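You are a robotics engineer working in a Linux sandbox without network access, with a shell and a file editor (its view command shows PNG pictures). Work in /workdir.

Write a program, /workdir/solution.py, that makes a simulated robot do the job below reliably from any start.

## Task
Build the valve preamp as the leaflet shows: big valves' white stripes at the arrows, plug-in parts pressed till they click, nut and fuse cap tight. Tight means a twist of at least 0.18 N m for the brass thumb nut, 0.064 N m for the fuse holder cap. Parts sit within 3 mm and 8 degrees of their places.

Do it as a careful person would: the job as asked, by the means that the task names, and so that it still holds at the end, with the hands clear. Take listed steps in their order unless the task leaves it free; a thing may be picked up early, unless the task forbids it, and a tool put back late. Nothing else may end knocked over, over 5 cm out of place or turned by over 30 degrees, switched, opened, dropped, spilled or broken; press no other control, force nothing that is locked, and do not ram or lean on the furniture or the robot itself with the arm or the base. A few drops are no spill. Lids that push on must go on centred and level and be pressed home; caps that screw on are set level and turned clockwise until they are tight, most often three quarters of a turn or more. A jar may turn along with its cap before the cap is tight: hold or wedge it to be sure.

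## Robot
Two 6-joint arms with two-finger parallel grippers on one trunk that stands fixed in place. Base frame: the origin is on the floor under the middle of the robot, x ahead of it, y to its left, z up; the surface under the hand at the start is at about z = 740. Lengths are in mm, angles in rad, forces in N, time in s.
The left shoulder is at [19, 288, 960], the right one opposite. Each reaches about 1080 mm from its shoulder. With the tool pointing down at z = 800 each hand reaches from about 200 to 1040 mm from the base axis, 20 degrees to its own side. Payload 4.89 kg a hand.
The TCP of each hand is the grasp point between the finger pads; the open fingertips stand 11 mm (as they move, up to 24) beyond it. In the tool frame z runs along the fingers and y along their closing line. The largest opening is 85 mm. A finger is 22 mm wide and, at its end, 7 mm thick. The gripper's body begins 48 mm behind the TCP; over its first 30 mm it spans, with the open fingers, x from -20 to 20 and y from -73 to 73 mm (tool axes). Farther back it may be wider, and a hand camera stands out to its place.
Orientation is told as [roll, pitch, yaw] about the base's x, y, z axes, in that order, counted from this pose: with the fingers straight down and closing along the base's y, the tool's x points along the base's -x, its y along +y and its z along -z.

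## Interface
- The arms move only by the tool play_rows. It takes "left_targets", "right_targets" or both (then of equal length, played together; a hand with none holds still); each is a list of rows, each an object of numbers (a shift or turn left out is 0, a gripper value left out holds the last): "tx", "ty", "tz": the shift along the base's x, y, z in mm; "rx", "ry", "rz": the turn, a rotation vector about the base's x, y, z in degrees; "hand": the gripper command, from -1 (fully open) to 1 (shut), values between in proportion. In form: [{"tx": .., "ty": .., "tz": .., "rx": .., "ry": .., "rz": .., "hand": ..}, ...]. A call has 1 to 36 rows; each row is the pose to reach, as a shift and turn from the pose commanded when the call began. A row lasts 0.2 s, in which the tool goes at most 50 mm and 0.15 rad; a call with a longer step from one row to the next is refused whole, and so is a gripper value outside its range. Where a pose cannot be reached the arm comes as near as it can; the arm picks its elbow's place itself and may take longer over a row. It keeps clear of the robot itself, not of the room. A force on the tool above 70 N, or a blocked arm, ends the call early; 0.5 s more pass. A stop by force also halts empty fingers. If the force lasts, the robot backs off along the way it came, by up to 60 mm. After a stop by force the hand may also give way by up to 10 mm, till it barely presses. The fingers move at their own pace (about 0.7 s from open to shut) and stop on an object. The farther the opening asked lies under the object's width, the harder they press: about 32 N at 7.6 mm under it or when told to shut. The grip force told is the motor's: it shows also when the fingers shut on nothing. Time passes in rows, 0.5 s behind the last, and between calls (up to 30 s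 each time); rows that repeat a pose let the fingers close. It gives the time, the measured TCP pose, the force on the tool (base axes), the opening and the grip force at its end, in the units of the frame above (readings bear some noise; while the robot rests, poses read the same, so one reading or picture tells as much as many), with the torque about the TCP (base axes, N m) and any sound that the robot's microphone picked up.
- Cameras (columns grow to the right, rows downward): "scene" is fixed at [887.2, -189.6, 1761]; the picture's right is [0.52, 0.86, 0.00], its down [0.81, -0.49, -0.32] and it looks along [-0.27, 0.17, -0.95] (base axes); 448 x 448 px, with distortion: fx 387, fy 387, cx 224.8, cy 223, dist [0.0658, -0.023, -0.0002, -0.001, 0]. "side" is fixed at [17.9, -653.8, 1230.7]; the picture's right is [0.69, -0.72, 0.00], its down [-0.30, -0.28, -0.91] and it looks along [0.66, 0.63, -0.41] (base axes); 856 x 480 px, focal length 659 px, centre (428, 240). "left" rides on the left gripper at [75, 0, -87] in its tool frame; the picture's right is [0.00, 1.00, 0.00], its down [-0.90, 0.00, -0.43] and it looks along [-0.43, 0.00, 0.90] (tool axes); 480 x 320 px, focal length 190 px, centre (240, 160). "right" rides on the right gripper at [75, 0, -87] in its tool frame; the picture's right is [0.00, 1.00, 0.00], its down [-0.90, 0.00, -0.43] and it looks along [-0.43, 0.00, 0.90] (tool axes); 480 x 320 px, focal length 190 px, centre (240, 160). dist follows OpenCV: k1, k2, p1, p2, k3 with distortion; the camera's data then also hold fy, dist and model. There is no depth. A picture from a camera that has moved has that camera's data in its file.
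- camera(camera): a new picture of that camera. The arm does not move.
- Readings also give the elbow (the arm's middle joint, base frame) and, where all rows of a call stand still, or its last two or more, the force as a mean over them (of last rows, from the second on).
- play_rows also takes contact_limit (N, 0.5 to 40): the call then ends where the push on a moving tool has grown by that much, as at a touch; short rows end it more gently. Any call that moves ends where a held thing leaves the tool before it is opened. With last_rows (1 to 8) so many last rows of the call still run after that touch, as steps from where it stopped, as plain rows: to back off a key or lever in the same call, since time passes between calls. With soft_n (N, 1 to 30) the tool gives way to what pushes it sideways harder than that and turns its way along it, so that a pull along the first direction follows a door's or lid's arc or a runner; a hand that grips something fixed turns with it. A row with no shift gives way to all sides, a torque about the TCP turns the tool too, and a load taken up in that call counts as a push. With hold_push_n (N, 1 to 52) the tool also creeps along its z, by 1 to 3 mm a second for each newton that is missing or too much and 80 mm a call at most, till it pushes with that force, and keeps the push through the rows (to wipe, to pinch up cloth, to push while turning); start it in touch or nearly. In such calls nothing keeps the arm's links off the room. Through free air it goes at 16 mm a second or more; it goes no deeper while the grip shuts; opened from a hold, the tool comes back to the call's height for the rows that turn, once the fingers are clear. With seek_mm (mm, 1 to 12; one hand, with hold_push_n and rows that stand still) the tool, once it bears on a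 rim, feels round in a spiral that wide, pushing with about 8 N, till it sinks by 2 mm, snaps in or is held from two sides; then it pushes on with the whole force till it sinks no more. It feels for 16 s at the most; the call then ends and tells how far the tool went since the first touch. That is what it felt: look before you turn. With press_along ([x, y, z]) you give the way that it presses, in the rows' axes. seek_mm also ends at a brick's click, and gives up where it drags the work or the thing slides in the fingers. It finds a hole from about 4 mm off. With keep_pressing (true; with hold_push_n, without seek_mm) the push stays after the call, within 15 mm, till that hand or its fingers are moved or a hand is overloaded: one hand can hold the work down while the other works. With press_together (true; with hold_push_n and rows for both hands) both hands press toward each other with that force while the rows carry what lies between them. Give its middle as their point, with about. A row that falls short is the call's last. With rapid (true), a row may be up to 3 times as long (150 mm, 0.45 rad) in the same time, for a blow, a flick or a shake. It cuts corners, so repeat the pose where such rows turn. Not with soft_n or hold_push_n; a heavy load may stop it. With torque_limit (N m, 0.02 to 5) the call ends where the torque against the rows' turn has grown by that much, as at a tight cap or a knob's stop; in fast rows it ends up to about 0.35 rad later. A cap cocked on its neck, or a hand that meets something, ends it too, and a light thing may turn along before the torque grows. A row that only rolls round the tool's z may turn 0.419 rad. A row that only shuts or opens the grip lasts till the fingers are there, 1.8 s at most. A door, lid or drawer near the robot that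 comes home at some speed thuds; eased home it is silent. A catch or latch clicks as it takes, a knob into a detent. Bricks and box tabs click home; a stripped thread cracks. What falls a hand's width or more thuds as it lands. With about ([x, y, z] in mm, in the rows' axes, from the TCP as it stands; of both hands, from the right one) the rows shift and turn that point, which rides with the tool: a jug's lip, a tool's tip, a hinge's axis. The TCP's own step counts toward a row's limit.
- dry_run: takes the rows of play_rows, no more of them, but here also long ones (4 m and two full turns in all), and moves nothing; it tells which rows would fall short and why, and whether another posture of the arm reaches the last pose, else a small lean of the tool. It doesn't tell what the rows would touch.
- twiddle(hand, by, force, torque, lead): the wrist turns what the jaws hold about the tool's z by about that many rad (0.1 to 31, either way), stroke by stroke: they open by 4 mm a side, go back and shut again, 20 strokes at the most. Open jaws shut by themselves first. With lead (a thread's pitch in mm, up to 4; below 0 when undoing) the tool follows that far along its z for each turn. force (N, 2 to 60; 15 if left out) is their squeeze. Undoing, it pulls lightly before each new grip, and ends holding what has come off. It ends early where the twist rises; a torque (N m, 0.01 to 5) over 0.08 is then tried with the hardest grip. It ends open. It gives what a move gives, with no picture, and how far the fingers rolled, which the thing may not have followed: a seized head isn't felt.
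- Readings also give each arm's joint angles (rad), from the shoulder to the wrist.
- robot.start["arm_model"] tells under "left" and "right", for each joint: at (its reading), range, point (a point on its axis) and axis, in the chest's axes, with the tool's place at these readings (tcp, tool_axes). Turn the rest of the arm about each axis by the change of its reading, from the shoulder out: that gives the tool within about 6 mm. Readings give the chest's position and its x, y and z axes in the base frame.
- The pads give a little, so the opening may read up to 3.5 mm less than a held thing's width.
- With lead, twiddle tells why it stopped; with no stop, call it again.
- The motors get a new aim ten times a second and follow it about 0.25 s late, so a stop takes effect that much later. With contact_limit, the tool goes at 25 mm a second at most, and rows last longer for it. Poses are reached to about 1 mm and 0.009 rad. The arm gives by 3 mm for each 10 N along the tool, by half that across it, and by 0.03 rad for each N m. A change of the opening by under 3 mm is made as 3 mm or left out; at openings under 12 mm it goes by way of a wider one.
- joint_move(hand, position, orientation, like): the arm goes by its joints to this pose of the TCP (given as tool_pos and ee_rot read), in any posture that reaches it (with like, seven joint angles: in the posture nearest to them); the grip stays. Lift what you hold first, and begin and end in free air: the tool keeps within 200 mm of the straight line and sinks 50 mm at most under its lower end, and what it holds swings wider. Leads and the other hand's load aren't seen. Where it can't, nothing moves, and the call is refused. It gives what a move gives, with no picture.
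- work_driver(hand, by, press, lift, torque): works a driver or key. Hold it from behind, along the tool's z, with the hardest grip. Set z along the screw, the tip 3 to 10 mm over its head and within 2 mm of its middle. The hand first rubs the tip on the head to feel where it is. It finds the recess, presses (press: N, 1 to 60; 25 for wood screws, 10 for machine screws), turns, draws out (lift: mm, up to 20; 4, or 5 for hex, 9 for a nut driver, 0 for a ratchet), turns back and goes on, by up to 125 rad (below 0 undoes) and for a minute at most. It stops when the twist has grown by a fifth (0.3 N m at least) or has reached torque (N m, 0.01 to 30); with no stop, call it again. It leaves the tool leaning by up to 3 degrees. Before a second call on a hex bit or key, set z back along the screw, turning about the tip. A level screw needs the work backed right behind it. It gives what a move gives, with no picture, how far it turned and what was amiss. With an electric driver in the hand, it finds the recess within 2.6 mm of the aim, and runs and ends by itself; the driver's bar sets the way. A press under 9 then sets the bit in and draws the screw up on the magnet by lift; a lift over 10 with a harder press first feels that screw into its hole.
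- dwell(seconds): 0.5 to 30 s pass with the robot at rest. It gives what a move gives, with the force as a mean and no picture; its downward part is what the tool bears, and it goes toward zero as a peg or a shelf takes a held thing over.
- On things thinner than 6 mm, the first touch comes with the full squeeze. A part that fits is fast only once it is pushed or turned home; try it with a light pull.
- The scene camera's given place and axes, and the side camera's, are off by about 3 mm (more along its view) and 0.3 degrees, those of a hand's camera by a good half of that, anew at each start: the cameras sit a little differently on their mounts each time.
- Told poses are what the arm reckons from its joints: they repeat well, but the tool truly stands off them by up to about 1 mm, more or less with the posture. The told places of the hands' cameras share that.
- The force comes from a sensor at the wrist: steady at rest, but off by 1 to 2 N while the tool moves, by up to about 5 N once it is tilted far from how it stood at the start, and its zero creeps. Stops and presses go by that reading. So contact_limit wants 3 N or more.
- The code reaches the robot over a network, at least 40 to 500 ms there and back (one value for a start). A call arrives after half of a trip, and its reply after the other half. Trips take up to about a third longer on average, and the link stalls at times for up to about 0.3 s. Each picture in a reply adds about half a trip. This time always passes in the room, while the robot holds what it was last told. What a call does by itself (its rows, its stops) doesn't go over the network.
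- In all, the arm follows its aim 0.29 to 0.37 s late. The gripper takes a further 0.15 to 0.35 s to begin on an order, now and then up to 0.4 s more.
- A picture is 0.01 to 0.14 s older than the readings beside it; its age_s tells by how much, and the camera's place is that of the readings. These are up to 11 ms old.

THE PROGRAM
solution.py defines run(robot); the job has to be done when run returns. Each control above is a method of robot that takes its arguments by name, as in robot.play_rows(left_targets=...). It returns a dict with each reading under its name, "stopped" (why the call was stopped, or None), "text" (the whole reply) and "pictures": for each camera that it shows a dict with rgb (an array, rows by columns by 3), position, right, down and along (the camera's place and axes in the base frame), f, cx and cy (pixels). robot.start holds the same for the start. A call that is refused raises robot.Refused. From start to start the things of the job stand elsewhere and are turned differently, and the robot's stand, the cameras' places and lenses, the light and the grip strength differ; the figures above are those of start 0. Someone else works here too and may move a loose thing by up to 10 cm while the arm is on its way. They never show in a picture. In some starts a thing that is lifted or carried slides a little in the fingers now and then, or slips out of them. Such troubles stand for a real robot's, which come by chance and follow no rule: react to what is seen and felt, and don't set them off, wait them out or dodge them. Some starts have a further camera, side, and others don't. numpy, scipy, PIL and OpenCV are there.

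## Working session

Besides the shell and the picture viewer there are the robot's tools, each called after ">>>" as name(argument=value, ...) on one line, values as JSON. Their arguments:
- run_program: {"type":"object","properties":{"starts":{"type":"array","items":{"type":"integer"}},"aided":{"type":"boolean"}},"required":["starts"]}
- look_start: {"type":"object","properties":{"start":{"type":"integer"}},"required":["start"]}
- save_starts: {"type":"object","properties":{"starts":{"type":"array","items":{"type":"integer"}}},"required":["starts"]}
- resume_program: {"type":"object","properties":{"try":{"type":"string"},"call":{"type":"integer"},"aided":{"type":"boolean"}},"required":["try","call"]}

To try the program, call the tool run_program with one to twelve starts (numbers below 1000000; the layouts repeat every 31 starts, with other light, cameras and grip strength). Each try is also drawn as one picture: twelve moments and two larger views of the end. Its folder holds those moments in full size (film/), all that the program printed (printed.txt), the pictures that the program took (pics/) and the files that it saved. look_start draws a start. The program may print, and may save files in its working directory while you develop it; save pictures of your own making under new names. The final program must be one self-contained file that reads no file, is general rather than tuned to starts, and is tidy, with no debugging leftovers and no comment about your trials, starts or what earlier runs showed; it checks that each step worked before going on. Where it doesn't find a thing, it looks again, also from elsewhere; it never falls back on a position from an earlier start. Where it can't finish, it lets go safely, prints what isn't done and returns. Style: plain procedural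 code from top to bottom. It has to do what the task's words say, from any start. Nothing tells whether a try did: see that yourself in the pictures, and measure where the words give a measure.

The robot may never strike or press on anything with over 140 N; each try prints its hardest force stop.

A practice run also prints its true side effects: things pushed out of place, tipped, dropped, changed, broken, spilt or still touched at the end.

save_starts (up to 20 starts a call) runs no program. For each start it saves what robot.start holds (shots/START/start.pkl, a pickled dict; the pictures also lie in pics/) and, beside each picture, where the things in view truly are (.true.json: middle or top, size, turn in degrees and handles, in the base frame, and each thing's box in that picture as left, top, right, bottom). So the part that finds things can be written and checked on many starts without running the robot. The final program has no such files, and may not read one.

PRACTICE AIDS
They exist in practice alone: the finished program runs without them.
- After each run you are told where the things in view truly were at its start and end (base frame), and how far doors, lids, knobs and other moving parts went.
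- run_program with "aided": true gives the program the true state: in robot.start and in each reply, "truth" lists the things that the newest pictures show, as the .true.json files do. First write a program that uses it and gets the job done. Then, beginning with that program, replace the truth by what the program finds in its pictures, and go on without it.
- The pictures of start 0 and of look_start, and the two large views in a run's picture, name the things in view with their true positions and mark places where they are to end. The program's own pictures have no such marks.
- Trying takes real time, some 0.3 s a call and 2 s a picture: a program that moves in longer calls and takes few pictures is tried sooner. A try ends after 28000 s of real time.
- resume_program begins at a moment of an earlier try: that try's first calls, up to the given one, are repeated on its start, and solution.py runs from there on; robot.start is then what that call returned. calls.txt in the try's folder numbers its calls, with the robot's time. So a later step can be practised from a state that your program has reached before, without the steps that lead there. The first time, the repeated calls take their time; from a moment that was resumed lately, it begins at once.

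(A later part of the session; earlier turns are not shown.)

```bash
cd /workdir && cat src/30_bench.py src/40_parts.py src/50_finding.py
```

```text
# ---------------------------------------------------------------- chassis and mat

CHASSIS_HALF, MAT_HALF = (150.0, 85.0), (421.0, 163.0)
SITES = dict(bolt=(-100, 43), rect=(-20, 45), out1=(45, 45), out2=(108, 45), filter1=(-68, -35), filter2=(-21, -35),
             input1=(28, -35), input2=(77, -35), fuse=(-120, -40), gain=(124, -40))
SOCKET_RIMS = [(("rect", "out1", "out2"), 12.4, 16.5), (("rect", "out1", "out2"), 11.7, 4.2),
               (("filter1", "filter2"), 11.7, 15.7), (("input1", "input2"), 8.8, 11.8), (("input1", "input2"), 7.8, 6.2)]
CHASSIS_EDGES = joined(rectangle(149.6, 84.6, -1.6, 7.5) + [
    circle(np.r_[SITES[site], height], radius, int(1.5 * radius)) for sites, height, radius in SOCKET_RIMS for site in sites])
STANDS = [(215, 105, 19, 12), (290, 105, 19, 12), (365, 105, 19, 12), (215, 15, 14, 12), (280, 15, 14, 12), (-90, -105, 11, 12),
          (-220, 110, 10, 12), (-320, 110, 10, 12)]
MAT_EDGES = joined(rectangle(*MAT_HALF, 0, 15) + [circle((u, v, height), radius, 20) for u, v, radius, height in STANDS[:6]])


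def redness(image):
    return np.clip((image[..., 0] / (image[..., 1:].max(-1) + 8) - 1.35) * 5, -1, 1)


def greyness(image):
    """Above zero on the blue-grey mat and on the chassis that stands on it, below zero on the wood around it."""
    blue = image[..., 2]
    return np.maximum(np.where((blue > 40) & (blue < 190), np.clip((blue / (image[..., 0] + 8) - 0.78) * 10, -1, 1), -0.5),
                      redness(image))


def find_rectangle(views, colour, half, near, within, gap):
    """Pose of the level rectangle near a point, and at its height, that has this colour inside and not around it."""
    steps = np.arange(-within - half[0] - 40, within + half[0] + 40, gap)
    ground = lattice(steps, steps, [0])[:, :, 0] + near
    too_far = norm(ground - near) > within
    votes, seen = np.zeros((2,) + ground.shape[:2], np.float32)
    for view in views:
        pixels = project(view, ground)
        votes += sample(colour(view["image"]) * view["free"], pixels)
        seen += sample(view["free"], pixels)
    votes /= seen + 0.3
    best, middle = (-np.inf, None), (-steps[0] / gap,) * 2
    inner, outer = (tuple(int((h + rim) / gap) * 2 + 1 for h in half[::-1]) for rim in (0, 25))
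    for degrees in np.arange(-180, 0, 2.0):
        turned = cv2.warpAffine(votes, cv2.getRotationMatrix2D(middle, -degrees, 1), votes.shape)
        score = 2 * cv2.boxFilter(turned, -1, inner, normalize=False) - cv2.boxFilter(turned, -1, outer, normalize=False)
        score[too_far] = -np.inf
        i, j = np.unravel_index(score.argmax(), score.shape)
        if score[i, j] > best[0]:
            yaw = np.radians(degrees)
            best = score[i, j], np.r_[placed(np.r_[near, yaw], [steps[i], steps[j], 0]), yaw]
    return best[1]


def edges_at(edges, pose):
    return placed(pose, edges[0]), edges[1] @ turn(UP * pose[3]).T, edges[2]


def fit_chassis(views, hand=None):
    """Find the chassis anew in these views, and with it how this hand's camera sits on its mount."""
    rough = find_rectangle(views, redness, CHASSIS_HALF, np.r_[cell.chassis[:2], DECK_Z], 200, 3)
    mount = cell.mount[views[0]["hand"]]
    spread = np.r_[4, 4, 0.1, 0.03, np.array([1.5, 1.5, 3.5, 0.005, 0.005, 0.005]) * (1 if hand else 0.01)]
    fits = [fit_edges(lambda x: [(remount(view, x[4:]), *edges_at(CHASSIS_EDGES, x[:4])) for view in views],
                      np.r_[rough + [0, 0, 0, flip], mount], spread, (6, 4, 2.5, 1.5, 1, 0.7)) for flip in (0, np.pi)]
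    numbers, found = max(fits, key=lambda fit: fit[1])
    if found > 0.35:
        cell.chassis = numbers[:4]
        cell.mount[views[0]["hand"]] = numbers[4:]
    return found > 0.35


def fit_mat(views):
    rough = find_rectangle(views, greyness, MAT_HALF, np.r_[cell.chassis[:2], MAT_Z], 200, 5)
    cell.mat = fit_edges(lambda x: [(view, *edges_at(MAT_EDGES, x)) for view in views if view["hand"]],
                         rough, (10, 10, 0.05, 0.03), (8, 5, 3, 2, 1))[0]


def looking_pose(hand, below, side, height):
    """A reachable upright pose with the camera on this side of the tool and as nearly over a point as can be."""
    rot = frame(-UP, side)
    position = np.r_[below[:2], height] - CAMERA_IN_TOOL[0] * rot[:, 0]
    easy = np.array([500, 150 * OUTWARD[hand], height])
    for _ in range(12):
        for swing in (0, 0.2):
            if inverse(hand, position, turn(UP * swing) @ rot)[1]:
                return position, turn(UP * swing) @ rot
        position = position + 25 * unit(easy - position)
    return easy, TOOL_DOWN


def calibrate(hand):
    """Look at the chassis with the wrist turned three ways, to find both it and the camera's mount."""
    park(OTHER[hand])
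    for height in (915, 960, 1020):
        views = []
        for swing in (1.5, 0, -1.5):
            side = -heading(cell.mat[3] + np.pi / 2 + swing)
            move({hand: looking_pose(hand, cell.chassis[:3] + 75 * side, side, height)}, FULL_OPENING)
            views.append(look(hand))
        if fit_chassis(views, hand):
            return views
    raise Trouble("the chassis was not found")


def survey_views(height):
    """Pictures from rows of places over the mat and around it; each hand takes its own half."""
    views, along = [], heading(cell.mat[3])
    for row, v in enumerate((-130, 10, 150)):
        for u in np.linspace(0, 450, 6)[::1 if row % 2 else -1]:
            side = along if row % 2 else -along
            spots = {"left": u - 490, "right": u + 30}
            move({hand: looking_pose(hand, placed(cell.mat, [spots[hand], v, 0]), side, height) for hand in HANDS}, FULL_OPENING)
            views += [look(hand) for hand in HANDS]
    return views


def find_bench():
    """Find the chassis and the mat, and calibrate both hand cameras."""
    views = [make_view(picture, name if name in HANDS else None)
             for name, picture in cell.robot.start["pictures"].items() if name != "side"]
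    cell.chassis = find_rectangle(views, redness, CHASSIS_HALF, np.array([600, 0, DECK_Z]), 450, 5)
    cell.mat = find_rectangle(views, greyness, MAT_HALF, np.r_[cell.chassis[:2], MAT_Z], 200, 8)
    for hand in HANDS:
        views += calibrate(hand)
    cell.mat = find_rectangle(views, greyness, MAT_HALF, np.r_[cell.chassis[:2], MAT_Z], 200, 5)


# ---------------------------------------------------------------- the parts

# Each part is round about its axis. Sections from its foot up: heights, radii, colour,
# and how plainly the lower rim, the sides and the upper rim show as edges.
SECTIONS = dict(
    pad=[(0, 4, 28, 28, "rubber", 1, 0, 1)],
    transformer=[(0, 7, 24, 29, "copper", 0.5, 1, 0), (7, 23, 29, 29, "copper", 0.5, 1, 0.3), (23, 30, 29, 24, "copper", 0, 1, 0.5)],
    disc=[(0, 3, 25, 25, "steel", 0.5, 0, 1), (3, 6, 11, 11, "steel", 0, 0, 0.5)],
    nut=[(0, 5, 7.5, 7.5, "brass", 0, 0, 0), (5, 13, 12.7, 12.7, "brass", 1, 1, 1)],
    fuse=[(0, 6, 3.1, 3.1, "steel", 1, 1, 1), (6, 26, 3, 3, "glass", 0, 0.5, 0), (26, 32, 3.1, 3.1, "steel", 1, 1, 3)],
    cap=[(0, 23, 11.3, 11.3, "black", 1, 1, 1), (23, 24, 7.5, 7.5, "steel", 0, 0, 1)],
    rectifier=[(0, 11, 9, 9, "glass", 0, 0, 0), (11, 32, 15.4, 15.4, "brown", 1, 2, 1), (32, 68, 14.5, 21, "glass", 0, 0.7, 0),
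               (68, 85, 21, 14, "glass", 0, 0.7, 0), (85, 104, 14, 11, "glass", 0, 1, 0.7)],
    output=[(0, 11, 9, 9, "glass", 0, 0, 0), (11, 32, 15.4, 15.4, "black", 1, 2, 1), (32, 84, 14.2, 14.2, "glass", 0, 1, 0.5),
            (84, 90, 14.2, 9, "glass", 0, 1, 0.5)],
    capacitor=[(0, 43, 12.4, 12.4, "blue", 1, 1, 0.5), (43, 44, 10.5, 10.5, "steel", 0, 0, 1)],
    small=[(0, 6, 6, 6, "glass", 0, 0, 0), (6, 48, 10.4, 10.4, "glass", 0.5, 1, 0.5), (48, 56, 10.4, 4, "glass", 0, 1, 0.5)],
    shield=[(0, 62, 14.4, 14.4, "steel", 1, 1, 1)],
    knob=[(0, 18, 14.5, 14.5, "cream", 1, 1, 0.7), (18, 18.5, 12.3, 12.3, "brass", 0, 0, 1)])
COUNTS = dict(transformer=1, capacitor=2, pad=1, rectifier=1, disc=1, output=2, nut=1, shield=2, knob=1, cap=1, small=2, fuse=1)
HOLES = dict(pad=11, transformer=12, disc=3.7, nut=2.8, shield=6)
LENGTH = {kind: sections[-1][1] for kind, sections in SECTIONS.items()}
RADIUS = {kind: max(max(section[2:4]) for section in sections) for kind, sections in SECTIONS.items()}


def make_part(kind, middle, axis):
    return SimpleNamespace(kind=kind, middle=np.array(middle, float), axis=unit(axis), missed=False)


def along_part(part, height):
    """The point of a part's axis at this height over its foot."""
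    return part.middle + (height - LENGTH[part.kind] / 2) * part.axis


def radius_at(kind, height):
    return max([r0 + (r1 - r0) * (height - h0) / (h1 - h0) for h0, h1, r0, r1, *_ in SECTIONS[kind] if h0 <= height <= h1] + [0])


def outline(part, eye):
    """The edges that a part shows to a camera: points, directions and weights."""
    foot, axis = along_part(part, 0), part.axis
    eye_height = (eye - foot) @ axis
    near, sideways, _ = frame(axis, eye - foot + 1e-3).T
    distance = (eye - foot) @ near + 1e-6
    angles = (np.arange(16) + 0.5) * np.pi / 8
    outward = np.outer(np.cos(angles), near) + np.outer(np.sin(angles), sideways)
    around, length, edges = np.cross(axis, outward), LENGTH[part.kind], []
    for h0, h1, r0, r1, _, lower, sides, upper in SECTIONS[part.kind]:
        horizon = (r0 + (r1 - r0) / (h1 - h0) * (eye_height - h0)) / distance
        for height, radius, weight, end_on in ((h0, r0, lower, eye_height < h0 < 8), (h1, r1, upper, eye_height > h1 > length - 8)):
            if weight:
                shown = end_on | (np.cos(angles) > horizon)
                edges.append((foot + height * axis + radius * outward, around, weight * radius / 10 * shown))
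        if sides and abs(horizon) < 1:
            for sign in (-1, 1):
                out = horizon * near + sign * np.sqrt(1 - horizon ** 2) * sideways
                points, directions, weights = line(foot + h0 * axis + r0 * out, foot + h1 * axis + r1 * out, 2 + int(h1 - h0) // 8)
                foreshortening = distance / np.hypot(distance, eye_height - (h0 + h1) / 2)
                edges.append((points, directions, weights * sides * (h1 - h0) / 4 / len(points) * foreshortening))
    if part.kind in HOLES and eye_height > length:
        edges.append((foot + length * axis + HOLES[part.kind] * outward, around, np.full(16, HOLES[part.kind] / 10)))
    points, directions, weights = joined(edges)
    return points[weights > 0], directions[weights > 0], weights[weights > 0]


def behind_chassis(eye, points):
    share = (DECK_Z - eye[2]) / np.minimum(points[..., 2:] - eye[2], -1)
    crossing = np.abs(local(cell.chassis, eye + share * (points - eye)))
    return (points[..., 2] < DECK_Z - 2) & (crossing[..., 0] < CHASSIS_HALF[0] + 1) & (crossing[..., 1] < CHASSIS_HALF[1] + 1)


def rings_of(part, margin=0.0):
    """Points on the rims of a part's sections; their convex hull wraps the part."""
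    across = RING @ frame(part.axis).T
    return np.concatenate([along_part(part, height) + (radius + margin) * across for h0, h1, r0, r1, *_ in SECTIONS[part.kind]
                           for height, radius in ((h0 - margin, r0), (h1 + margin, r1))])


def views_of(point, views, count):
    """The nearest views that have this point in the picture."""
    showing = [view for view in views if sample(view["free"], project(view, point)[None, None])[0, 0] > 0.5]
    return sorted(showing, key=lambda view: norm(view["eye"] - point))[:count]


def refine(part, views, spread, lean, reaches=(2.5, 1.5, 1, 0.7), axes=np.eye(3)):
    """The part shifted and tilted so that its outline fits the pictures, and the share of its edges that were found.

    spread is how far it may shift along these axes; lean is how far it may tilt about their y, and across that.
    """
    outlines = [outline(part, view["eye"]) for view in views]
    outlines = [(*edges[:2], edges[2] * ~behind_chassis(view["eye"], edges[0])) for view, edges in zip(views, outlines)]
    tilts = frame(part.axis, axes[:, 1] + 1e-4)[:, :2]

    def model(x):
        rot = turn(tilts @ x[3:5])
        return [(shifted(view, x[5:]), (points - part.middle) @ rot.T + part.middle + axes @ x[:3], directions @ rot.T, weights)
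                for view, (points, directions, weights) in zip(views, outlines)]
    slack = [1.0] * 3 * any("foreign" in view for view in views)
    x, found = fit_edges(model, np.zeros(5 + len(slack)), np.r_[spread, np.broadcast_to(lean, 2), slack], reaches)
    fit = make_part(part.kind, part.middle + axes @ x[:3], turn(tilts @ x[3:5]) @ part.axis)
    fit.views = [shifted(view, x[5:]) for view in views] if slack else None
    return fit, found


def shifted(view, shift):
    """One arm does not know the other's place exactly, so its camera may be shifted in a fit to what the other holds."""
    return dict(view, eye=view["eye"] + shift @ view["axes"]) if "foreign" in view else view


def moved(part, rot, shift):
    return SimpleNamespace(**dict(vars(part), middle=rot @ part.middle + shift, axis=rot @ part.axis))


def flipped(part):
    return SimpleNamespace(**dict(vars(part), axis=-part.axis))


# ---------------------------------------------------------------- telling parts from what lies behind them

# Brightness, redness and blueness, all as logarithms against the mat, and roughness: their means, then their spreads.
PALETTE = dict(
    mat=((0, 0, 0, -3.9), (0.25, 0.014, 0.016, 0.45)),
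    wood=((0.3, 0.165, -0.31, -3.6), (0.25, 0.02, 0.03, 0.45)),
    red=((-0.5, 0.55, -0.12, -3.3), (0.4, 0.2, 0.03, 0.7)),
    cork=((-0.05, 0.27, -0.42, -2.2), (0.35, 0.035, 0.06, 0.6)),
    rubber=((-0.58, 0.05, -0.075, -3.1), (0.12, 0.015, 0.018, 0.8)),
    black=((-1.0, 0.055, -0.07, -2.3), (0.33, 0.035, 0.045, 0.55)),
    copper=((-0.6, 0.6, -0.72, -2.0), (0.45, 0.11, 0.2, 0.7)),
    steel=((0.1, 0.04, -0.06, -2.9), (0.38, 0.03, 0.045, 0.75)),
    brass=((0.25, 0.22, -0.75, -2.3), (0.45, 0.08, 0.22, 0.6)),
    glass=((-0.45, 0.05, -0.1, -2.3), (0.25, 0.04, 0.055, 0.5)),
    brown=((-0.6, 0.48, -0.39, -2.5), (0.28, 0.07, 0.09, 0.5)),
    blue=((-0.78, -0.19, 0.44, -2.5), (0.3, 0.12, 0.14, 0.6)),
    cream=((0.35, 0.1, -0.2, -2.5), (0.4, 0.025, 0.05, 0.65)))
BACKDROPS = ("mat", "wood", "red", "cork")
MATERIALS = [name for name in PALETTE if name not in BACKDROPS]
SURE = 0.8
STEEL = MATERIALS.index("steel")
TABLE = np.array([[-450, -208, -9], [443, -208, -9], [443, 380, -9], [-450, 380, -9]], float)
SEATS = dict(pad=[(-220, 110, 14)], disc=[(-320, 110, 15)], fuse=[(-90, -105, 16)], rectifier=[(u, 105, 53) for u in (215, 290, 365)],
             output=[(u, 105, 46) for u in (215, 290, 365)], small=[(215, 15, 30), (280, 15, 30)])
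LEAFLET_HALF, LEAFLET_HEIGHT, LEAFLET_LEAN = 210.0, 302.0, np.pi / 6
FITTINGS = dict(bolt=(9.7, 54), rect=(16.5, 12), out1=(16.5, 12), out2=(16.5, 12), filter1=(15.7, 12), filter2=(15.7, 12),
                input1=(15.8, 9), input2=(15.8, 9), fuse=(7, 20), gain=(6, 14))


def post(pose, u, v, radius, height):
    return placed(pose, np.concatenate([RING * radius + [u, v, h] for h in (0, height)]))


def leaflet_points(across, up):
    """Points of the leaflet's sheet in its own axes, which start under the middle of its lower edge."""
    return np.stack(np.broadcast_arrays(across, np.sin(LEAFLET_LEAN) * up, 5 + np.cos(LEAFLET_LEAN) * up), -1)


def measure_grey(views):
    """Each hand camera's colour for the mat, against which it judges all other colours."""
    spots = placed(cell.mat, lattice(np.linspace(-330, 330, 40), np.linspace(-140, 140, 20), [0]).reshape(1, -1, 3))
    for hand in HANDS:
        colours = [sample(view["image"], pixels)[(sample(view["free"], pixels) > 0.9) & ~behind_chassis(view["eye"], spots)]
                   for view in views if view["hand"] == hand for pixels in [project(view, spots)]]
        cell.grey[hand] = np.median(np.concatenate(colours), 0).astype(np.float32)


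def halved(image):
    return cv2.resize(image, None, fx=0.5, fy=0.5, interpolation=cv2.INTER_AREA)


def likeness(view):
    """How well each pixel of the halved picture goes with each colour of the palette."""
    red, green, blue = np.log((halved(view["image"]) / cell.grey[view["hand"]] * 100 + 12) / 112).transpose(2, 0, 1)
    rough = np.log(np.sqrt(halved(cv2.GaussianBlur(view["edges"][..., 2], (0, 0), 1.5))) + 0.01)
    traits = green, red - green, blue - green, rough
    return {name: (1 + sum(((trait - m) / s) ** 2 for trait, m, s in zip(traits, means, spreads)) / 5) ** -4.5
            / float(np.prod(spreads)) for name, (means, spreads) in PALETTE.items()}


def silhouettes(view, shapes):
    image = np.zeros(view["free"].shape, np.float32)
    for points in shapes:
        paint(image, view, points, 1)
    return halved(image)


def find_leaflet(views):
    """The leaflet stands behind the mat: wood shows before and beside its sheet, and none within it."""
    views = views_of(placed(cell.mat, [0, 260, 0]), views, 14)
    woods = [like["wood"] / sum(like.values()) - 0.5 for like in map(likeness, views)]
    across, up = np.linspace(-1, 1, 24), np.linspace(10, 100, 6)
    points, signs = [], []
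    for inset in (-24, -12, -4, 4, 12, 24):
        points += [leaflet_points(across * LEAFLET_HALF, inset)] + [leaflet_points(s * (LEAFLET_HALF - inset), up) for s in (-1, 1)]
        signs += [-np.sign(inset)] * (len(across) + 2 * len(up))
    points = np.concatenate(points)

    def pose_of(numbers):
        return np.r_[placed(cell.mat, [numbers[0], numbers[1], TABLE_Z - MAT_Z]), cell.mat[3] + numbers[2]]

    def score(trials):
        spots = np.array([placed(pose_of(numbers), points) for numbers in trials])
        return sum(sample(wood * halved(view["free"]), project(view, spots) / 2 - 0.25) @ signs for view, wood in zip(views, woods))
    cell.leaflet = pose_of(search(score, (0, 260, 0), (60, 50, 0.2), 14, 400)[0])


def weigh_colours(view):
    """Note how much each pixel speaks for each material rather than for the backdrop, and where the backdrop is known."""
    like = likeness(view)
    chassis = placed(cell.chassis, box_surface((-153, -88, -48), (153, 88, 0), 400))
    stands = [post(cell.mat, u, v, radius + 3, height + 1) for u, v, radius, height in STANDS]
    backdrop = like["mat"] + like["wood"] + like["red"] * silhouettes(view, [chassis]) + like["cork"] * silhouettes(view, stands)
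    rest = sum(like[name] for name in MATERIALS) + like["cork"]
    view["signs"] = np.vstack([(like[name] - backdrop) / (like[name] + backdrop + 0.25 * (rest - like[name]) + 0.02)
                               for name in MATERIALS])
    table = placed(cell.mat, box_surface(TABLE[0], TABLE[2], 40))
    sheet = leaflet_points(*lattice(np.linspace(-1, 1, 9) * (LEAFLET_HALF + 6), np.linspace(-4, LEAFLET_HEIGHT, 9)).reshape(-1, 2).T)
    clutter = [placed(cell.leaflet, np.r_[sheet, sheet * [1, 1.2, 0]])]
    clutter += [post(cell.chassis, *SITES[site], radius + 1, height + 1) for site, (radius, height) in FITTINGS.items()]
    brightest = halved(view["image"]).max(2)
    glare = brightest > max(215, 0.96 * brightest.max())
    view["known"] = halved(view["free"]) * silhouettes(view, [table]) * (1 - silhouettes(view, clutter)) * np.where(glare, 0.15, 1).astype(np.float32)


def ground_height(points):
    """Height of the table, the mat or the chassis under these points."""
    on_mat = (np.abs(local(cell.mat, points))[..., :2] < MAT_HALF).all(-1)
    on_deck = (np.abs(local(cell.chassis, points))[..., :2] < CHASSIS_HALF).all(-1)
    return np.where(on_deck, DECK_Z, np.where(on_mat, MAT_Z, TABLE_Z))


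def skin(kind):
    """Patches of a part's surface about its middle: points, normals scaled by the areas, and materials."""
    patches, sections, hole = [], SECTIONS[kind], HOLES.get(kind, 0)
    for i, (h0, h1, r0, r1, material, *_) in enumerate(sections):
        count = int(np.ceil((h1 - h0) / 12))
        for k in range(count):
            share, ring = (k + 0.5) / count, RING[k % 2::2]
            radius = r0 + (r1 - r0) * share
            patches.append((ring * radius + UP * (h0 + (h1 - h0) * share), (ring * (h1 - h0) + UP * (r0 - r1)) * radius / count, material))
        below, above = sections[i - 1][3] if i else 0, sections[i + 1][2] if i + 1 < len(sections) else 0
        for height, outer, inner, way in ((h0, r0, max(below, hole), -1), (h1, r1, max(above, hole), 1)):
            if outer > inner + 1:
                for ring, share in ((RING[::2], 0.35), (RING[1::2], 0.8)):
                    patches.append((ring * (inner + (outer - inner) * share) + UP * height,
                                    np.tile(UP * way * (outer ** 2 - inner ** 2) / 4, (6, 1)), material))
    points, normals = joined([patch[:2] for patch in patches])
    return points - UP * LENGTH[kind] / 2, normals, np.repeat([MATERIALS.index(patch[2]) for patch in patches], 6)


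def colour_score(kind, middles, axes, views):
    """For each pose of a part: how well the pictures show its materials where it would be seen, from -1 to 1."""
    points, normals, materials = skin(kind)
    sideways = unit(np.cross(axes, (0.6, 0.8, 0.01)))
    rots = np.stack([sideways, np.cross(axes, sideways), axes], 1)
    points, normals = (middles[:, None] + points @ rots).astype(np.float32), (normals @ rots).astype(np.float32)
    # Steel that does not face upward only mirrors the ground.
    normals[:, materials == STEEL] *= np.clip(unit(normals[:, materials == STEEL])[..., 2:], 0.1, 1)
    total, seen, whole = np.zeros((3, len(middles)))
    for view in views:
        near = (sample(view["free"], project(view, middles)[None])[0] > 0) & (norm(middles - view["eye"]) < 400)
        if near.any():
            sight = view["eye"].astype(np.float32) - points[near]
            area = np.maximum(np.einsum("ijk,ijk->ij", sight, normals[near]), 0) / norm(view["eye"] - middles[near])[:, None] ** 3
            pixels = project(view, points[near]) / 2 - 0.25
            weights = area * sample(view["known"], pixels) * ~behind_chassis(view["eye"], points[near])
            pixels[..., 1] += materials * len(view["known"])
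            total[near] += (weights * sample(view["signs"], pixels)).sum(1)
            seen[near] += weights.sum(1)
            whole[near] += area.sum(1)
    return total / (0.7 * seen + 0.3 * whole + 0.2 * RADIUS[kind] ** 2 / 200 ** 2) - 0.04 * unrest(kind, middles, axes)


def unrest(kind, middles, axes):
    """How far a part in each of these poses would hang in the air or sink into the ground."""
    lowest = np.array([middles + (h - LENGTH[kind] / 2) * axes + r * (axes * axes[:, 2:] - UP) / (norm(axes[:, :2])[:, None] + 0.05)
                       for h0, h1, r0, r1, *_ in SECTIONS[kind] for h, r in ((h0, r0), (h1, r1))])
    gap = (lowest[..., 2] - ground_height(lowest)).min(0)
    stands = np.array(STANDS)
    by_stand = (norm(local(cell.mat, middles)[:, None, :2] - stands[:, :2]) - stands[:, 2]).min(1)
    leeway = np.where(axes[:, 2] > 0.995, np.where(by_stand < 5, 13, 1.5), np.where(by_stand < LENGTH[kind] / 2, 13, 6))
    return np.maximum(-gap - 1.5, 0) + np.maximum(gap - leeway, 0)


def likely_poses(kind, views, spots, axes, height):
    """The few best poses of a part with one of these axes, its middle at this height over the spots of a grid."""
    materials = {MATERIALS.index(section[4]) for section in SECTIONS[kind]}
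    probes = spots + UP * (height + (LENGTH[kind] / 2 * axes[0][2] if materials == {STEEL} else 0))
    total, seen = np.zeros((2,) + spots.shape[:2])
    for view in views:
        pixels = project(view, probes) / 2 - 0.25
        weights = sample(view["known"], pixels) / norm(probes - view["eye"]) ** 2 * ~behind_chassis(view["eye"], probes)
        total += weights * np.max([sample(view["signs"], pixels + [0, m * len(view["known"])]) for m in materials], 0)
        seen += weights
    promise = cv2.GaussianBlur(total / (seen + 250 ** -2), (0, 0), RADIUS[kind] / 10)
    best = spots.reshape(-1, 3)[np.argsort(-promise.ravel())[:300 if len(axes) > 1 else 1500]] + UP * height
    middles, axes = np.repeat(best, len(axes), 0), np.tile(axes, (len(best), 1))
    scores, poses = colour_score(kind, middles, axes, views), []
    while len(poses) < 4 and scores.max() > 0.05:
        i = scores.argmax()
        poses.append(make_part(kind, middles[i], axes[i]))
        scores[(norm(middles - middles[i]) < max(0.4 * LENGTH[kind], RADIUS[kind])) & (axes @ axes[i] > 0.7)] = -1
    return poses


def guesses_for(kind, views, spots):
    """Where a part might stand, lie or sit on its stand."""
    guesses = likely_poses(kind, views, spots, [UP], LENGTH[kind] / 2)
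    guesses += [make_part(kind, placed(cell.mat, seat), UP) for seat in SEATS.get(kind, [])]
    if LENGTH[kind] > RADIUS[kind] * 1.1:
        ways = [heading(a) for a in np.arange(0, 2 * np.pi, np.pi / (10 if LENGTH[kind] > 50 else 6))]
        guesses += likely_poses(kind, views, spots, ways, RADIUS[kind] + 1)
    return guesses


def settle(part, views, shift=3.0, lean=0.15):
    """The part moved to where the pictures' colours and edges put it; its score tells how sure that is."""
    views = views_of(part.middle, views, 10)
    if not views:
        return SimpleNamespace(**dict(vars(part), score=0))
    tilts = frame(part.axis)[:, :2].T
    numbers, _ = search(lambda x: colour_score(part.kind, part.middle + x[:, :3], unit(part.axis + x[:, 3:] @ tilts), views),
                        np.zeros(5), [shift] * 3 + [lean] * 2, 5, 48)
    rough = make_part(part.kind, part.middle + numbers[:3], part.axis + numbers[3:] @ tilts)
    fits = [refine(rough, views, [3] * 3, 0.15)]
    if rough.axis[2] > 0.93:
        level = ground_height(rough.middle) + LENGTH[part.kind] / 2
        level += 12 * (rough.middle[2] > level + 7 and "glass" not in SECTIONS[part.kind][0] and part.kind != "fuse")
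        fits.append(refine(make_part(part.kind, np.r_[rough.middle[:2], level], UP), views, [3, 3, 0.3], 0.002))
    elif rough.axis[2] < 0.3:
        fits.append(refine(flipped(rough), views, [3] * 3, 0.15))
    for fit, found in fits:
        fit.colour, fit.found = colour_score(part.kind, fit.middle[None], fit.axis[None], views)[0], found
        fit.score = fit.colour + 3 * found + 0.15 * (fit.axis[2] > 0.9999)
    return max((fit for fit, _ in fits), key=lambda fit: fit.score)


def set_aside(part, views):
    """Keep a part's pixels from speaking for any other part."""
    for view in views:
        view["known"] *= 1 - silhouettes(view, [rings_of(part, 1.5)])


def find_parts(views, known, near=None):
    """Search these views for the parts that are not among the known ones, everywhere or around a point."""
    low, high = TABLE[0], TABLE[2]
    if near is not None:
        low, high = np.maximum(low, local(cell.mat, near) - 160), np.minimum(high, local(cell.mat, near) + 160)
    spots = placed(cell.mat, lattice(np.arange(low[0], high[0], 5), np.arange(low[1], high[1], 5), [0])[:, :, 0])
    spots[..., 2] = ground_height(spots)
    parts = []
    for part in known:
        set_aside(part, views)
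    for kind, count in COUNTS.items():
        for _ in range(count - sum(part.kind == kind for part in known + parts)):
            best = max((settle(guess, views) for guess in guesses_for(kind, views, spots)), key=lambda part: part.score, default=None)
            if best and best.score > SURE and best.found > 0.2:
                parts.append(best)
                set_aside(best, views)
    return parts
```

```bash
cd /workdir && cat src/60_room.py src/70_taking.py src/75_in_hand.py
```

```text
# ---------------------------------------------------------------- room to move

# Heights over the chassis: of a seated part's foot, and of the rim that its foot passes on the way there.
SEATING = dict(pad=(0, 54), transformer=(4, 54), disc=(34, 54), nut=(39.5, 54), fuse=(0, 19), cap=(12, 19), rectifier=(1, 12),
               output=(1, 12), capacitor=(0, 12), small=(2, 9), knob=(4, 14), shield=(0, 58))


def seated_part(kind, site):
    return make_part(kind, placed(cell.chassis, [*SITES[site], SEATING[kind][0] + LENGTH[kind] / 2]), UP)


def seated_parts():
    return [seated_part(kind, site) for kind, site in cell.seated]


def held_part(hand):
    position, rot = tool_pose(hand)
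    return moved(cell.held[hand], rot, position)


@lru_cache(maxsize=None)
def revolved(profile):
    """Points about 3 mm apart on the surface that a profile of heights and radii sweeps about the z axis."""
    rings = []
    for a, b in zip(profile, profile[1:]):
        for height, radius in np.linspace(a, b, int(norm(np.subtract(b, a)) / 3) + 2):
            rings += [radius * heading(angle) + height * UP for angle in np.linspace(0, 2 * np.pi, int(radius * 2) + 1, endpoint=False)]
    return np.array(rings)


def part_surface(part):
    profile = [(0, 0)] + [pair for h0, h1, r0, r1, *_ in SECTIONS[part.kind] for pair in ((h0, r0), (h1, r1))] + [(LENGTH[part.kind], 0)]
    return revolved(tuple(profile)) @ frame(part.axis).T + along_part(part, 0)


def obstacles(without=None):
    """Points on everything that stands on the table, but for one part."""
    chassis = [box_surface((-150, -85, -48), (150, 85, 0), 4)]
    chassis += [revolved(((0, radius), (height, radius), (height, 0))) + [*SITES[site], 0] for site, (radius, height) in FITTINGS.items()]
    stands = [revolved(((0, radius), (height, radius), (height, 0))) + [u, v, 0] for u, v, radius, height in STANDS]
    sheet = leaflet_points(*lattice(np.linspace(-1, 1, 60) * (LEAFLET_HALF + 3), np.linspace(-5, LEAFLET_HEIGHT, 40)).reshape(-1, 2).T)
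    parts = [part_surface(part) for part in cell.loose + seated_parts() if part is not without]
    return np.concatenate([placed(cell.chassis, np.concatenate(chassis)), placed(cell.mat, np.concatenate(stands)),
                           placed(cell.leaflet, sheet - [0, 4, 0])] + parts)


def room_for(position, rot, blocks, cloud):
    """The least distance, up to 30 mm, between blocks that ride with the tool and the points of a cloud or the ground."""
    points = (cloud - position) @ rot
    points = points[(np.abs(points[:, 0]) < 130) & (np.abs(points[:, 1]) < 110) & (points[:, 2] < 150)]
    room = 30.0
    for middle, axes, half, rounding in blocks:
        near = points[np.abs(points[:, 2] - middle[2]) < np.abs(axes[2]) @ half + rounding + room]
        beyond = np.abs((near - middle) @ axes) - half
        aside = np.hypot(*np.maximum(beyond[:, :2], 0).T) + np.minimum(beyond[:, :2].max(1), 0) - rounding
        gaps = np.hypot(np.maximum(aside, 0), np.maximum(beyond[:, 2], 0)) + np.minimum(np.maximum(aside, beyond[:, 2]), 0)
        room = gaps.min(initial=room)
    tips = np.concatenate([middle + CORNERS * half @ axes.T for middle, axes, half, _ in blocks[:2]]) @ rot.T + position
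    return min(room, 3 * (tips[:, 2] - ground_height(tips)).min() + 3)


def arm_fits(hand, position, rot, cloud):
    """Whether the arm reaches this pose with its wrist and forearm well clear of everything."""
    joints, reached = inverse(hand, position, rot)
    points = forward(hand, joints)[2]
    links = np.vstack([points[4], np.linspace(points[3], points[2], 5)])
    return reached and links[:, 2].min() > MAT_Z + 90 and min(norm(cloud - link).min() for link in links) > 85


def travel(hand, position, rot, opening=None):
    """Take a hand, and what it holds, to a pose in free air: straight if there is room, else up, across and down."""
    cloud, (start, start_rot) = obstacles(), tool_pose(hand)
    blocks = gripper_blocks(opening_of(hand)) + gripper_blocks(opening or opening_of(hand))[:10]
    if hand in cell.held:
        part = cell.held[hand]
        blocks.append((part.middle, frame(part.axis), np.array([0, 0, LENGTH[part.kind] / 2]), RADIUS[part.kind]))
    way = way_to(hand, position, rot)
    count = 2 + int(norm(position - start) / 20 + norm(turn_between(start_rot, rot)) / 0.3)
    rots = [way(share)[1] for share in np.linspace(0, 1, count)]
    needed = min(22, min(room_for(*pose, blocks, cloud) for pose in ((start, start_rot), (position, rot))) - 2)
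    for height in (0, 860, 900, 940, 980, 1030, 1080):
        first, last = (np.r_[end[:2], max(end[2], height)] for end in (start, position))
        if all(room_for(*pose, blocks, cloud) > (needed if height == 0 else 22) for pose in zip(np.linspace(first, last, count), rots)):
            break
    pace = 0.7 if hand in cell.held else 1.0
    if first[2] > start[2] + 1:
        move({hand: (first, start_rot)}, pace=pace)
    if last[2] > position[2] + 1:
        move({hand: (last, rot)}, opening, pace)
    return move({hand: (position, rot)}, opening, pace)


# ---------------------------------------------------------------- keeping track of the loose parts

def look_at_table(hand):
    view = look(hand)
    weigh_colours(view)
    return view


def look_around(hand, point, along):
    """Three close pictures of a point: from before and behind it in this direction, and from one side."""
    park(OTHER[hand])
    cloud, blocks, views = obstacles(), gripper_blocks(FULL_OPENING), []
    side = unit(np.cross(along, UP))
    side, along = side * np.sign(side @ tool_pose(hand)[1][:, 0] + 1e-6), unit(along * [1, 1, 0])
    for ahead, aside in ((-90, 20), (90, 20), (0, 95)):
        poses = [looking_pose(hand, point + ahead * along + aside * side, side, height) for height in (850, 880, 910, 945, 1000, 1070)]
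        travel(hand, *next((pose for pose in poses if room_for(*pose, blocks, cloud) > 25), poses[-1]), FULL_OPENING)
        views.append(look_at_table(hand))
    return views


def update_parts(views, point=None):
    """Check the loose parts around a point against new pictures, and look for those that are no longer where they were."""
    for i, part in enumerate(cell.loose):
        if not part.missed and (point is None or norm(part.middle - point) < 110):
            fit = settle(part, views, 2, 0.08)
            if fit.score > SURE:
                cell.loose[i] = fit
            else:
                part.missed, cell.last_seen[part.kind] = True, part.middle
    known = [part for part in cell.loose if not part.missed] + seated_parts() + [held_part(hand) for hand in cell.held]
    found = find_parts(views, known, point)
    for part in found:
        stale = [old for old in cell.loose if old.missed and old.kind == part.kind][:1]
        cell.loose = [old for old in cell.loose if not any(old is other for other in stale)] + [part]


def loose_parts(kind):
    return [part for part in cell.loose if part.kind == kind and not part.missed]


def hand_for(point):
    return "left" if point[1] > 0 else "right"


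def survey(height):
    for hand in HANDS:
        park(hand)
    views = survey_views(height)
    for view in views:
        weigh_colours(view)
    update_parts(views)


def search_for(kind):
    """Look for a part around where it was last seen, and then all over the table."""
    if kind in cell.last_seen:
        point = np.r_[cell.last_seen.pop(kind)[:2], MAT_Z]
        hand, views = hand_for(point), []
        park(OTHER[hand])
        for offset in RING[::2] * 110:
            travel(hand, *looking_pose(hand, point + offset, heading(cell.mat[3]), 945), FULL_OPENING)
            views.append(look_at_table(hand))
        update_parts(views, point)
    for height in (945, 1000):
        if not loose_parts(kind):
            survey(height)
    if not loose_parts(kind):
        raise Trouble(f"the {kind} was not found")


# ---------------------------------------------------------------- taking a part

# For a grip from the top: the part's width and how far the fingertips may reach down it.
# For a grip from the side, which leaves the top free for the other hand: heights over the foot, with the widths there.
GRIPS = dict(pad=(56, (5, 3), ()), transformer=(56.5, (22, 17), ((4, 57),)), disc=(50, (9, 6), ()), nut=(25, (11, 8), ((-3, 25),)),
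             fuse=(6.3, (10,), ((7, 6.3),)), cap=(22, (15, 11), ((-1, 22),)), rectifier=(32, (22,), ((21.5, 30.5), (65, 42))),
             output=(28.2, (26, 20), ((21.5, 30.5), (44, 28.2))), capacitor=(24.4, (18, 13), ((10, 24.4), (3, 24.4))),
             small=(20.8, (24, 19), ((18, 20.8), (13, 20.8))), shield=(28.5, (20, 14), ((24, 28.5), (10, 28.5))),
             knob=(29, (13, 9), ((-4, 29),)))


def grip_at(part, height, rot, width, inset, gap, cost):
    """A grip with the part's axis, at this height, so far in from the fingertips; the open fingers leave this gap."""
    position = along_part(part, height) - rot[:, 2] * (fingertip(width) - inset)
    return SimpleNamespace(position=position, rot=rot, width=width, opening=min(width + 2 * gap, FULL_OPENING), gap=gap, cost=cost)


def top_grips(part, slants, reference=(1, 0, 0), count=24):
    width, depths, _ = GRIPS[part.kind]
    for angle, slant, (rank, depth), gap in product(np.arange(count) * 2 * np.pi / count, slants, enumerate(depths), (7, 4.5, 3)):
        rot = frame(-part.axis, reference) @ turn(UP * angle) @ turn([0, slant, 0])
        yield grip_at(part, LENGTH[part.kind] - depth + 4, rot, width, 4, gap, 1.2 * rank + 7 * abs(slant))


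def side_grips(part):
    for roll, slant, way, (rank, (height, width)), inset, gap in product(
            np.radians([0, -12, 12, -25, 25, -38, 38]), np.radians([0, -12, 12, -25, -38]), (-1, 1),
            enumerate(GRIPS[part.kind][2]), (9, 4.5), (7, 4.5, 3)):
        across = turn(part.axis * roll) @ frame(part.axis, -UP)[:, 0]
        rot = frame(across * np.cos(slant) - part.axis * np.sin(slant), way * part.axis)
        yield grip_at(part, height, rot, width, min(inset, width / 2 - 0.5), gap, 3 + 0.7 * rank + 4 * abs(slant) + 0.8 * (inset < 9))


def rate_grips(grips, cloud):
    """The grips from best to worst, by the room that they leave the fingers."""
    blocks = lru_cache(maxsize=None)(gripper_blocks)
    for grip in grips:
        grip.room = min(room_for(grip.position, grip.rot, blocks(grip.opening), cloud), grip.gap)
        grip.merit = 1.5 * min(grip.room, 3.5) + 0.5 * grip.room - grip.cost
    return sorted(grips, key=lambda grip: -grip.merit)


def backed_off(position, rot, distance):
    return position - rot[:, 2] * distance, rot


def plan_grip(part):
    """The best grip on a loose part that one of the arms can take."""
    grips = list(top_grips(part, np.radians([0, -12, 12, -24, 24, -35, 35]))) if part.axis[2] > 0.4 else []
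    grips += list(side_grips(part)) if part.axis[2] < 0.8 else []
    grips = [grip for grip in grips if grip.rot[2, 2] < -0.68]
    for grip in grips:
        grip.cost += 3 * np.arccos(min(1, -grip.rot[2, 2])) + 0.1 * (grip.rot[:, 0] @ unit(part.middle * [1, 1, 0]))
    cloud, refused = obstacles(part), []
    for grip in rate_grips(grips, cloud[norm(cloud - part.middle) < 380]):
        for hand in (hand_for(part.middle), OTHER[hand_for(part.middle)]):
            poses = [backed_off(grip.position, grip.rot, 60), (grip.position, grip.rot)]
            like_refused = any(hand == other and norm(rot[:, 2] - grip.rot[:, 2]) < 0.05 and rot[:, 0] @ grip.rot[:, 0] > 0.5
                               for other, rot in refused)
            if not like_refused and all(arm_fits(hand, *pose, cloud) for pose in poses):
                park(OTHER[hand])
                if can_reach(hand, poses):
                    grip.hand = hand
                    return grip
                refused.append((hand, grip.rot))
    raise Trouble(f"the {part.kind} is out of reach")


def close_on(hand, part, grip):
    """Go straight in from where the hand stands, feeling for anything in the way, and shut the fingers on the part."""
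    for _ in range(2):
        shift_by(hand, grip.position - tool_pose(hand)[0], contact_limit=6)
        short = (grip.position - tool_pose(hand)[0]) @ grip.rot[:, 2]
        if short < 2.5 or force_along(hand) > 3:
            break
    if short < 4:
        relax(hand)
        set_grip(hand, 0)
    if short >= 4 or abs(opening_of(hand) - grip.width) > 4.5:
        set_grip(hand, grip.opening)
        shift_by(hand, -50 * grip.rot[:, 2])
        raise Trouble(f"the {part.kind} was not gripped")
    position, rot = tool_pose(hand)
    held = moved(part, rot.T, -rot.T @ position)
    held.middle, held.axis = held.middle * [1, 0, 1], unit(held.axis * [1, 0, 1])
    held.width, held.stripe = opening_of(hand), None
    cell.held[hand] = held


def force_along(hand):
    return -np.dot(cell.reading[hand + "_wrist_force"], tool_pose(hand)[1][:, 2])


def relax(hand):
    """Draw back until the tool barely presses."""
    if force_along(hand) > 3:
        shift_by(hand, -0.3 * (force_along(hand) - 1) * tool_pose(hand)[1][:, 2])


def pick_up(kind):
    """Take a loose part of this kind, after a close look at where it is now; gives the hand that holds it."""
    if not loose_parts(kind):
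        search_for(kind)
    part = max(loose_parts(kind), key=lambda part: min(cKDTree(obstacles(part)).query(part_surface(part))[0].min(), 12) + 5 * part.axis[2])
    point, hand = part.middle, hand_for(part.middle)
    views = look_around(hand, point, part.axis if part.axis[2] < 0.8 else heading(cell.mat[3] + np.pi / 2))
    update_parts(views, point)
    part = min(loose_parts(kind), key=lambda part: norm(part.middle - point), default=None)
    if part is None or norm(part.middle - point) > 25:
        raise Trouble(f"the {kind} has moved")
    grip = plan_grip(part)
    hand = grip.hand
    reach = max((part_surface(part) - grip.position) @ -grip.rot[:, 2]) + fingertip(grip.opening)
    travel(hand, *backed_off(grip.position, grip.rot, reach + 22), grip.opening)
    view = look_at_table(hand)
    fit, found = refine(part, [view], [1.5, 1.5, 0.5], 0.02)
    if colour_score(kind, fit.middle[None], fit.axis[None], [view])[0] + 3 * found < 0.5 or norm(fit.middle - part.middle) > 4:
        raise Trouble(f"the {kind} has moved")
    close_on(hand, part, grip)
    cell.loose = [other for other in cell.loose if other is not part]
    cell.held[hand].origin = grip
    shift_by(hand, 60 * UP, 12)
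    return hand


def put_back(hand):
    """Set down what a hand holds where it was first taken."""
    part, grip = cell.held[hand], cell.held[hand].origin
    park(OTHER[hand])
    travel(hand, grip.position + 60 * UP, grip.rot)
    shift_by(hand, grip.position - tool_pose(hand)[0], contact_limit=5)
    cell.loose.append(held_part(hand))
    let_go(hand, grip.opening, 60)


def let_go(hand, opening, distance):
    relax(hand)
    del cell.held[hand]
    set_grip(hand, opening)
    shift_by(hand, -distance * tool_pose(hand)[1][:, 2])


# ---------------------------------------------------------------- a part in the hand

def slanting(hand):
    """The direction of a hand's fingers when the two hands meet."""
    return unit([0, -OUTWARD[hand], -1])


def meeting_point():
    """A place over the front of the mat where the two hands can meet, just clear of what stands there."""
    point = np.clip(placed(cell.mat, [0, -90, 0]), (470, -100, 0), (620, 100, 2000))
    cloud = obstacles()
    return np.r_[point[:2], cloud[norm(cloud[:, :2] - point[:2]) < 130, 2].max(initial=830) + 100]


def held_by_top(hand):
    return cell.held[hand].axis[2] < -0.7


def carried_along(view, before, after):
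    """The view as it would be had the camera gone along with a tool from one pose to another."""
    rot = after[1] @ before[1].T
    return dict(view, eye=after[0] + rot @ (view["eye"] - before[0]), axes=view["axes"] @ rot.T)


def refit_held(hand, views, spread):
    """Fit the held part to pictures of it. The pads keep it midway between them, so it is loose only in their plane."""
    position, rot = tool_pose(hand)
    part = held_part(hand)
    starts = [make_part(part.kind, part.middle + rot @ [x, 0, z], part.axis) for x, z in ((0, 0), (spread, 0), (-spread, 0), (0, spread), (0, -spread))]
    fit, found = max((refine(start, views, [spread, 0.4, spread], [0.04 * spread, 0.01], (4, 2.5, 1.5, 1, 0.7), rot) for start in starts),
                     key=lambda fit: fit[1] - 0.004 * norm(fit[0].middle - part.middle))
    if found > 0.18:
        in_tool = moved(fit, rot.T, -rot.T @ position)
        cell.held[hand].middle, cell.held[hand].axis = in_tool.middle, in_tool.axis
    return fit, found


def stripe_of(part, views):
    """The direction from a big valve's axis to the white stripe on its base."""
    angles, axes = np.radians(np.arange(360)), frame(part.axis)
    outward = np.array([heading(angle) for angle in angles]) @ axes.T
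    points = np.array([along_part(part, height) + 15.4 * outward for height in np.linspace(14, 29, 8)])
    total, weight = np.zeros((2, 360))
    for view in views:
        colours = sample(view["image"], project(view, points)).min(2)
        facing = np.maximum((unit(view["eye"] - points[4]) * outward).sum(1) - 0.3, 0)
        bright = np.log(np.median(colours, 0) + 15)
        band = np.mean([np.roll(bright, k) for k in range(-7, 8)], 0)
        total += facing * (band - np.maximum(np.roll(band, 19), np.roll(band, -19)))
        weight += facing
    contrast = total / (weight + 0.1)
    near = (contrast.argmax() + np.arange(-8, 9)) % 360
    return unit(np.maximum(contrast[near] - 0.6 * contrast.max(), 0) @ outward[near]), contrast.max()


def show(hand):
    """Turn the held part before the other hand's camera to see how it sits in the fingers."""
    watcher, part, point = OTHER[hand], cell.held[hand], meeting_point()
    way, towards = slanting(hand), slanting(watcher)
    position = point - way * part.middle[2]
    rots = [frame(way, towards) @ turn(UP * angle) for angle in np.radians([45, 135, 225, 315])]
    rots = sorted((rot for rot in rots if inverse(hand, position, rot)[1]), key=lambda rot: inverse(hand, position, rot)[0][5])
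    if abs(joints_of(hand)[5] - inverse(hand, position, rots[0])[0][5]) > np.pi:
        rots.reverse()
    station = point - towards * (norm(part_surface(part)[:, :2]).max() + 35), frame(towards, way)
    if norm(tool_pose(watcher)[0] - point) < 330:
        move({watcher: backed_off(*station, 100)}, FULL_OPENING)
    travel(hand, position, rots[0])
    travel(watcher, *backed_off(*station, 100), FULL_OPENING)
    move({watcher: station})
    shots = []
    for rot in rots:
        move({hand: (position, rot)})
        view = look(watcher)
        hide_fingers(view, hand)
        shots.append((dict(view, foreign=True), tool_pose(hand)))
    views = [carried_along(view, pose, tool_pose(hand)) for view, pose in shots]
    fit, found = refit_held(hand, views, 3)
    move({watcher: backed_off(*station, 100)})
    if found <= 0.18:
        raise Trouble(f"the {part.kind} could not be made out in the fingers")
    if part.kind in ("rectifier", "output") and held_by_top(hand):
        stripe, contrast = stripe_of(fit, fit.views)
        if contrast < 0.25:
            raise Trouble(f"the stripe of the {part.kind} was not seen")
        part.stripe = stripe @ tool_pose(hand)[1]


def hand_over(giver):
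    """Let the other hand take a part, held from the side, by its top; gives that hand."""
    taker, point, held = OTHER[giver], meeting_point(), cell.held[giver]
    rot = frame(-slanting(taker), slanting(giver)) @ frame(held.axis, UP).T
    if not move({giver: (point - rot @ held.middle, rot)}, pace=0.7):
        raise Trouble("the hands could not meet")
    position, rot = tool_pose(giver)
    part = held_part(giver)
    cloud = np.concatenate([block_surface(block, 3) for block in gripper_blocks(opening_of(giver))[:-1]]) @ rot.T + position
    grips = list(top_grips(part, [0], slanting(giver), 4))
    for grip in grips:
        grip.cost += 1 - grip.rot[:, 0] @ tool_pose(taker)[1][:, 0]
    grip = next(grip for grip in rate_grips(grips, cloud) if inverse(taker, grip.position, grip.rot)[1])
    move({taker: backed_off(grip.position, grip.rot, 110)}, grip.opening)
    move({taker: backed_off(grip.position, grip.rot, 35)})
    close_on(taker, part, grip)
    let_go(giver, held.width + 14, 110)
    return taker
```

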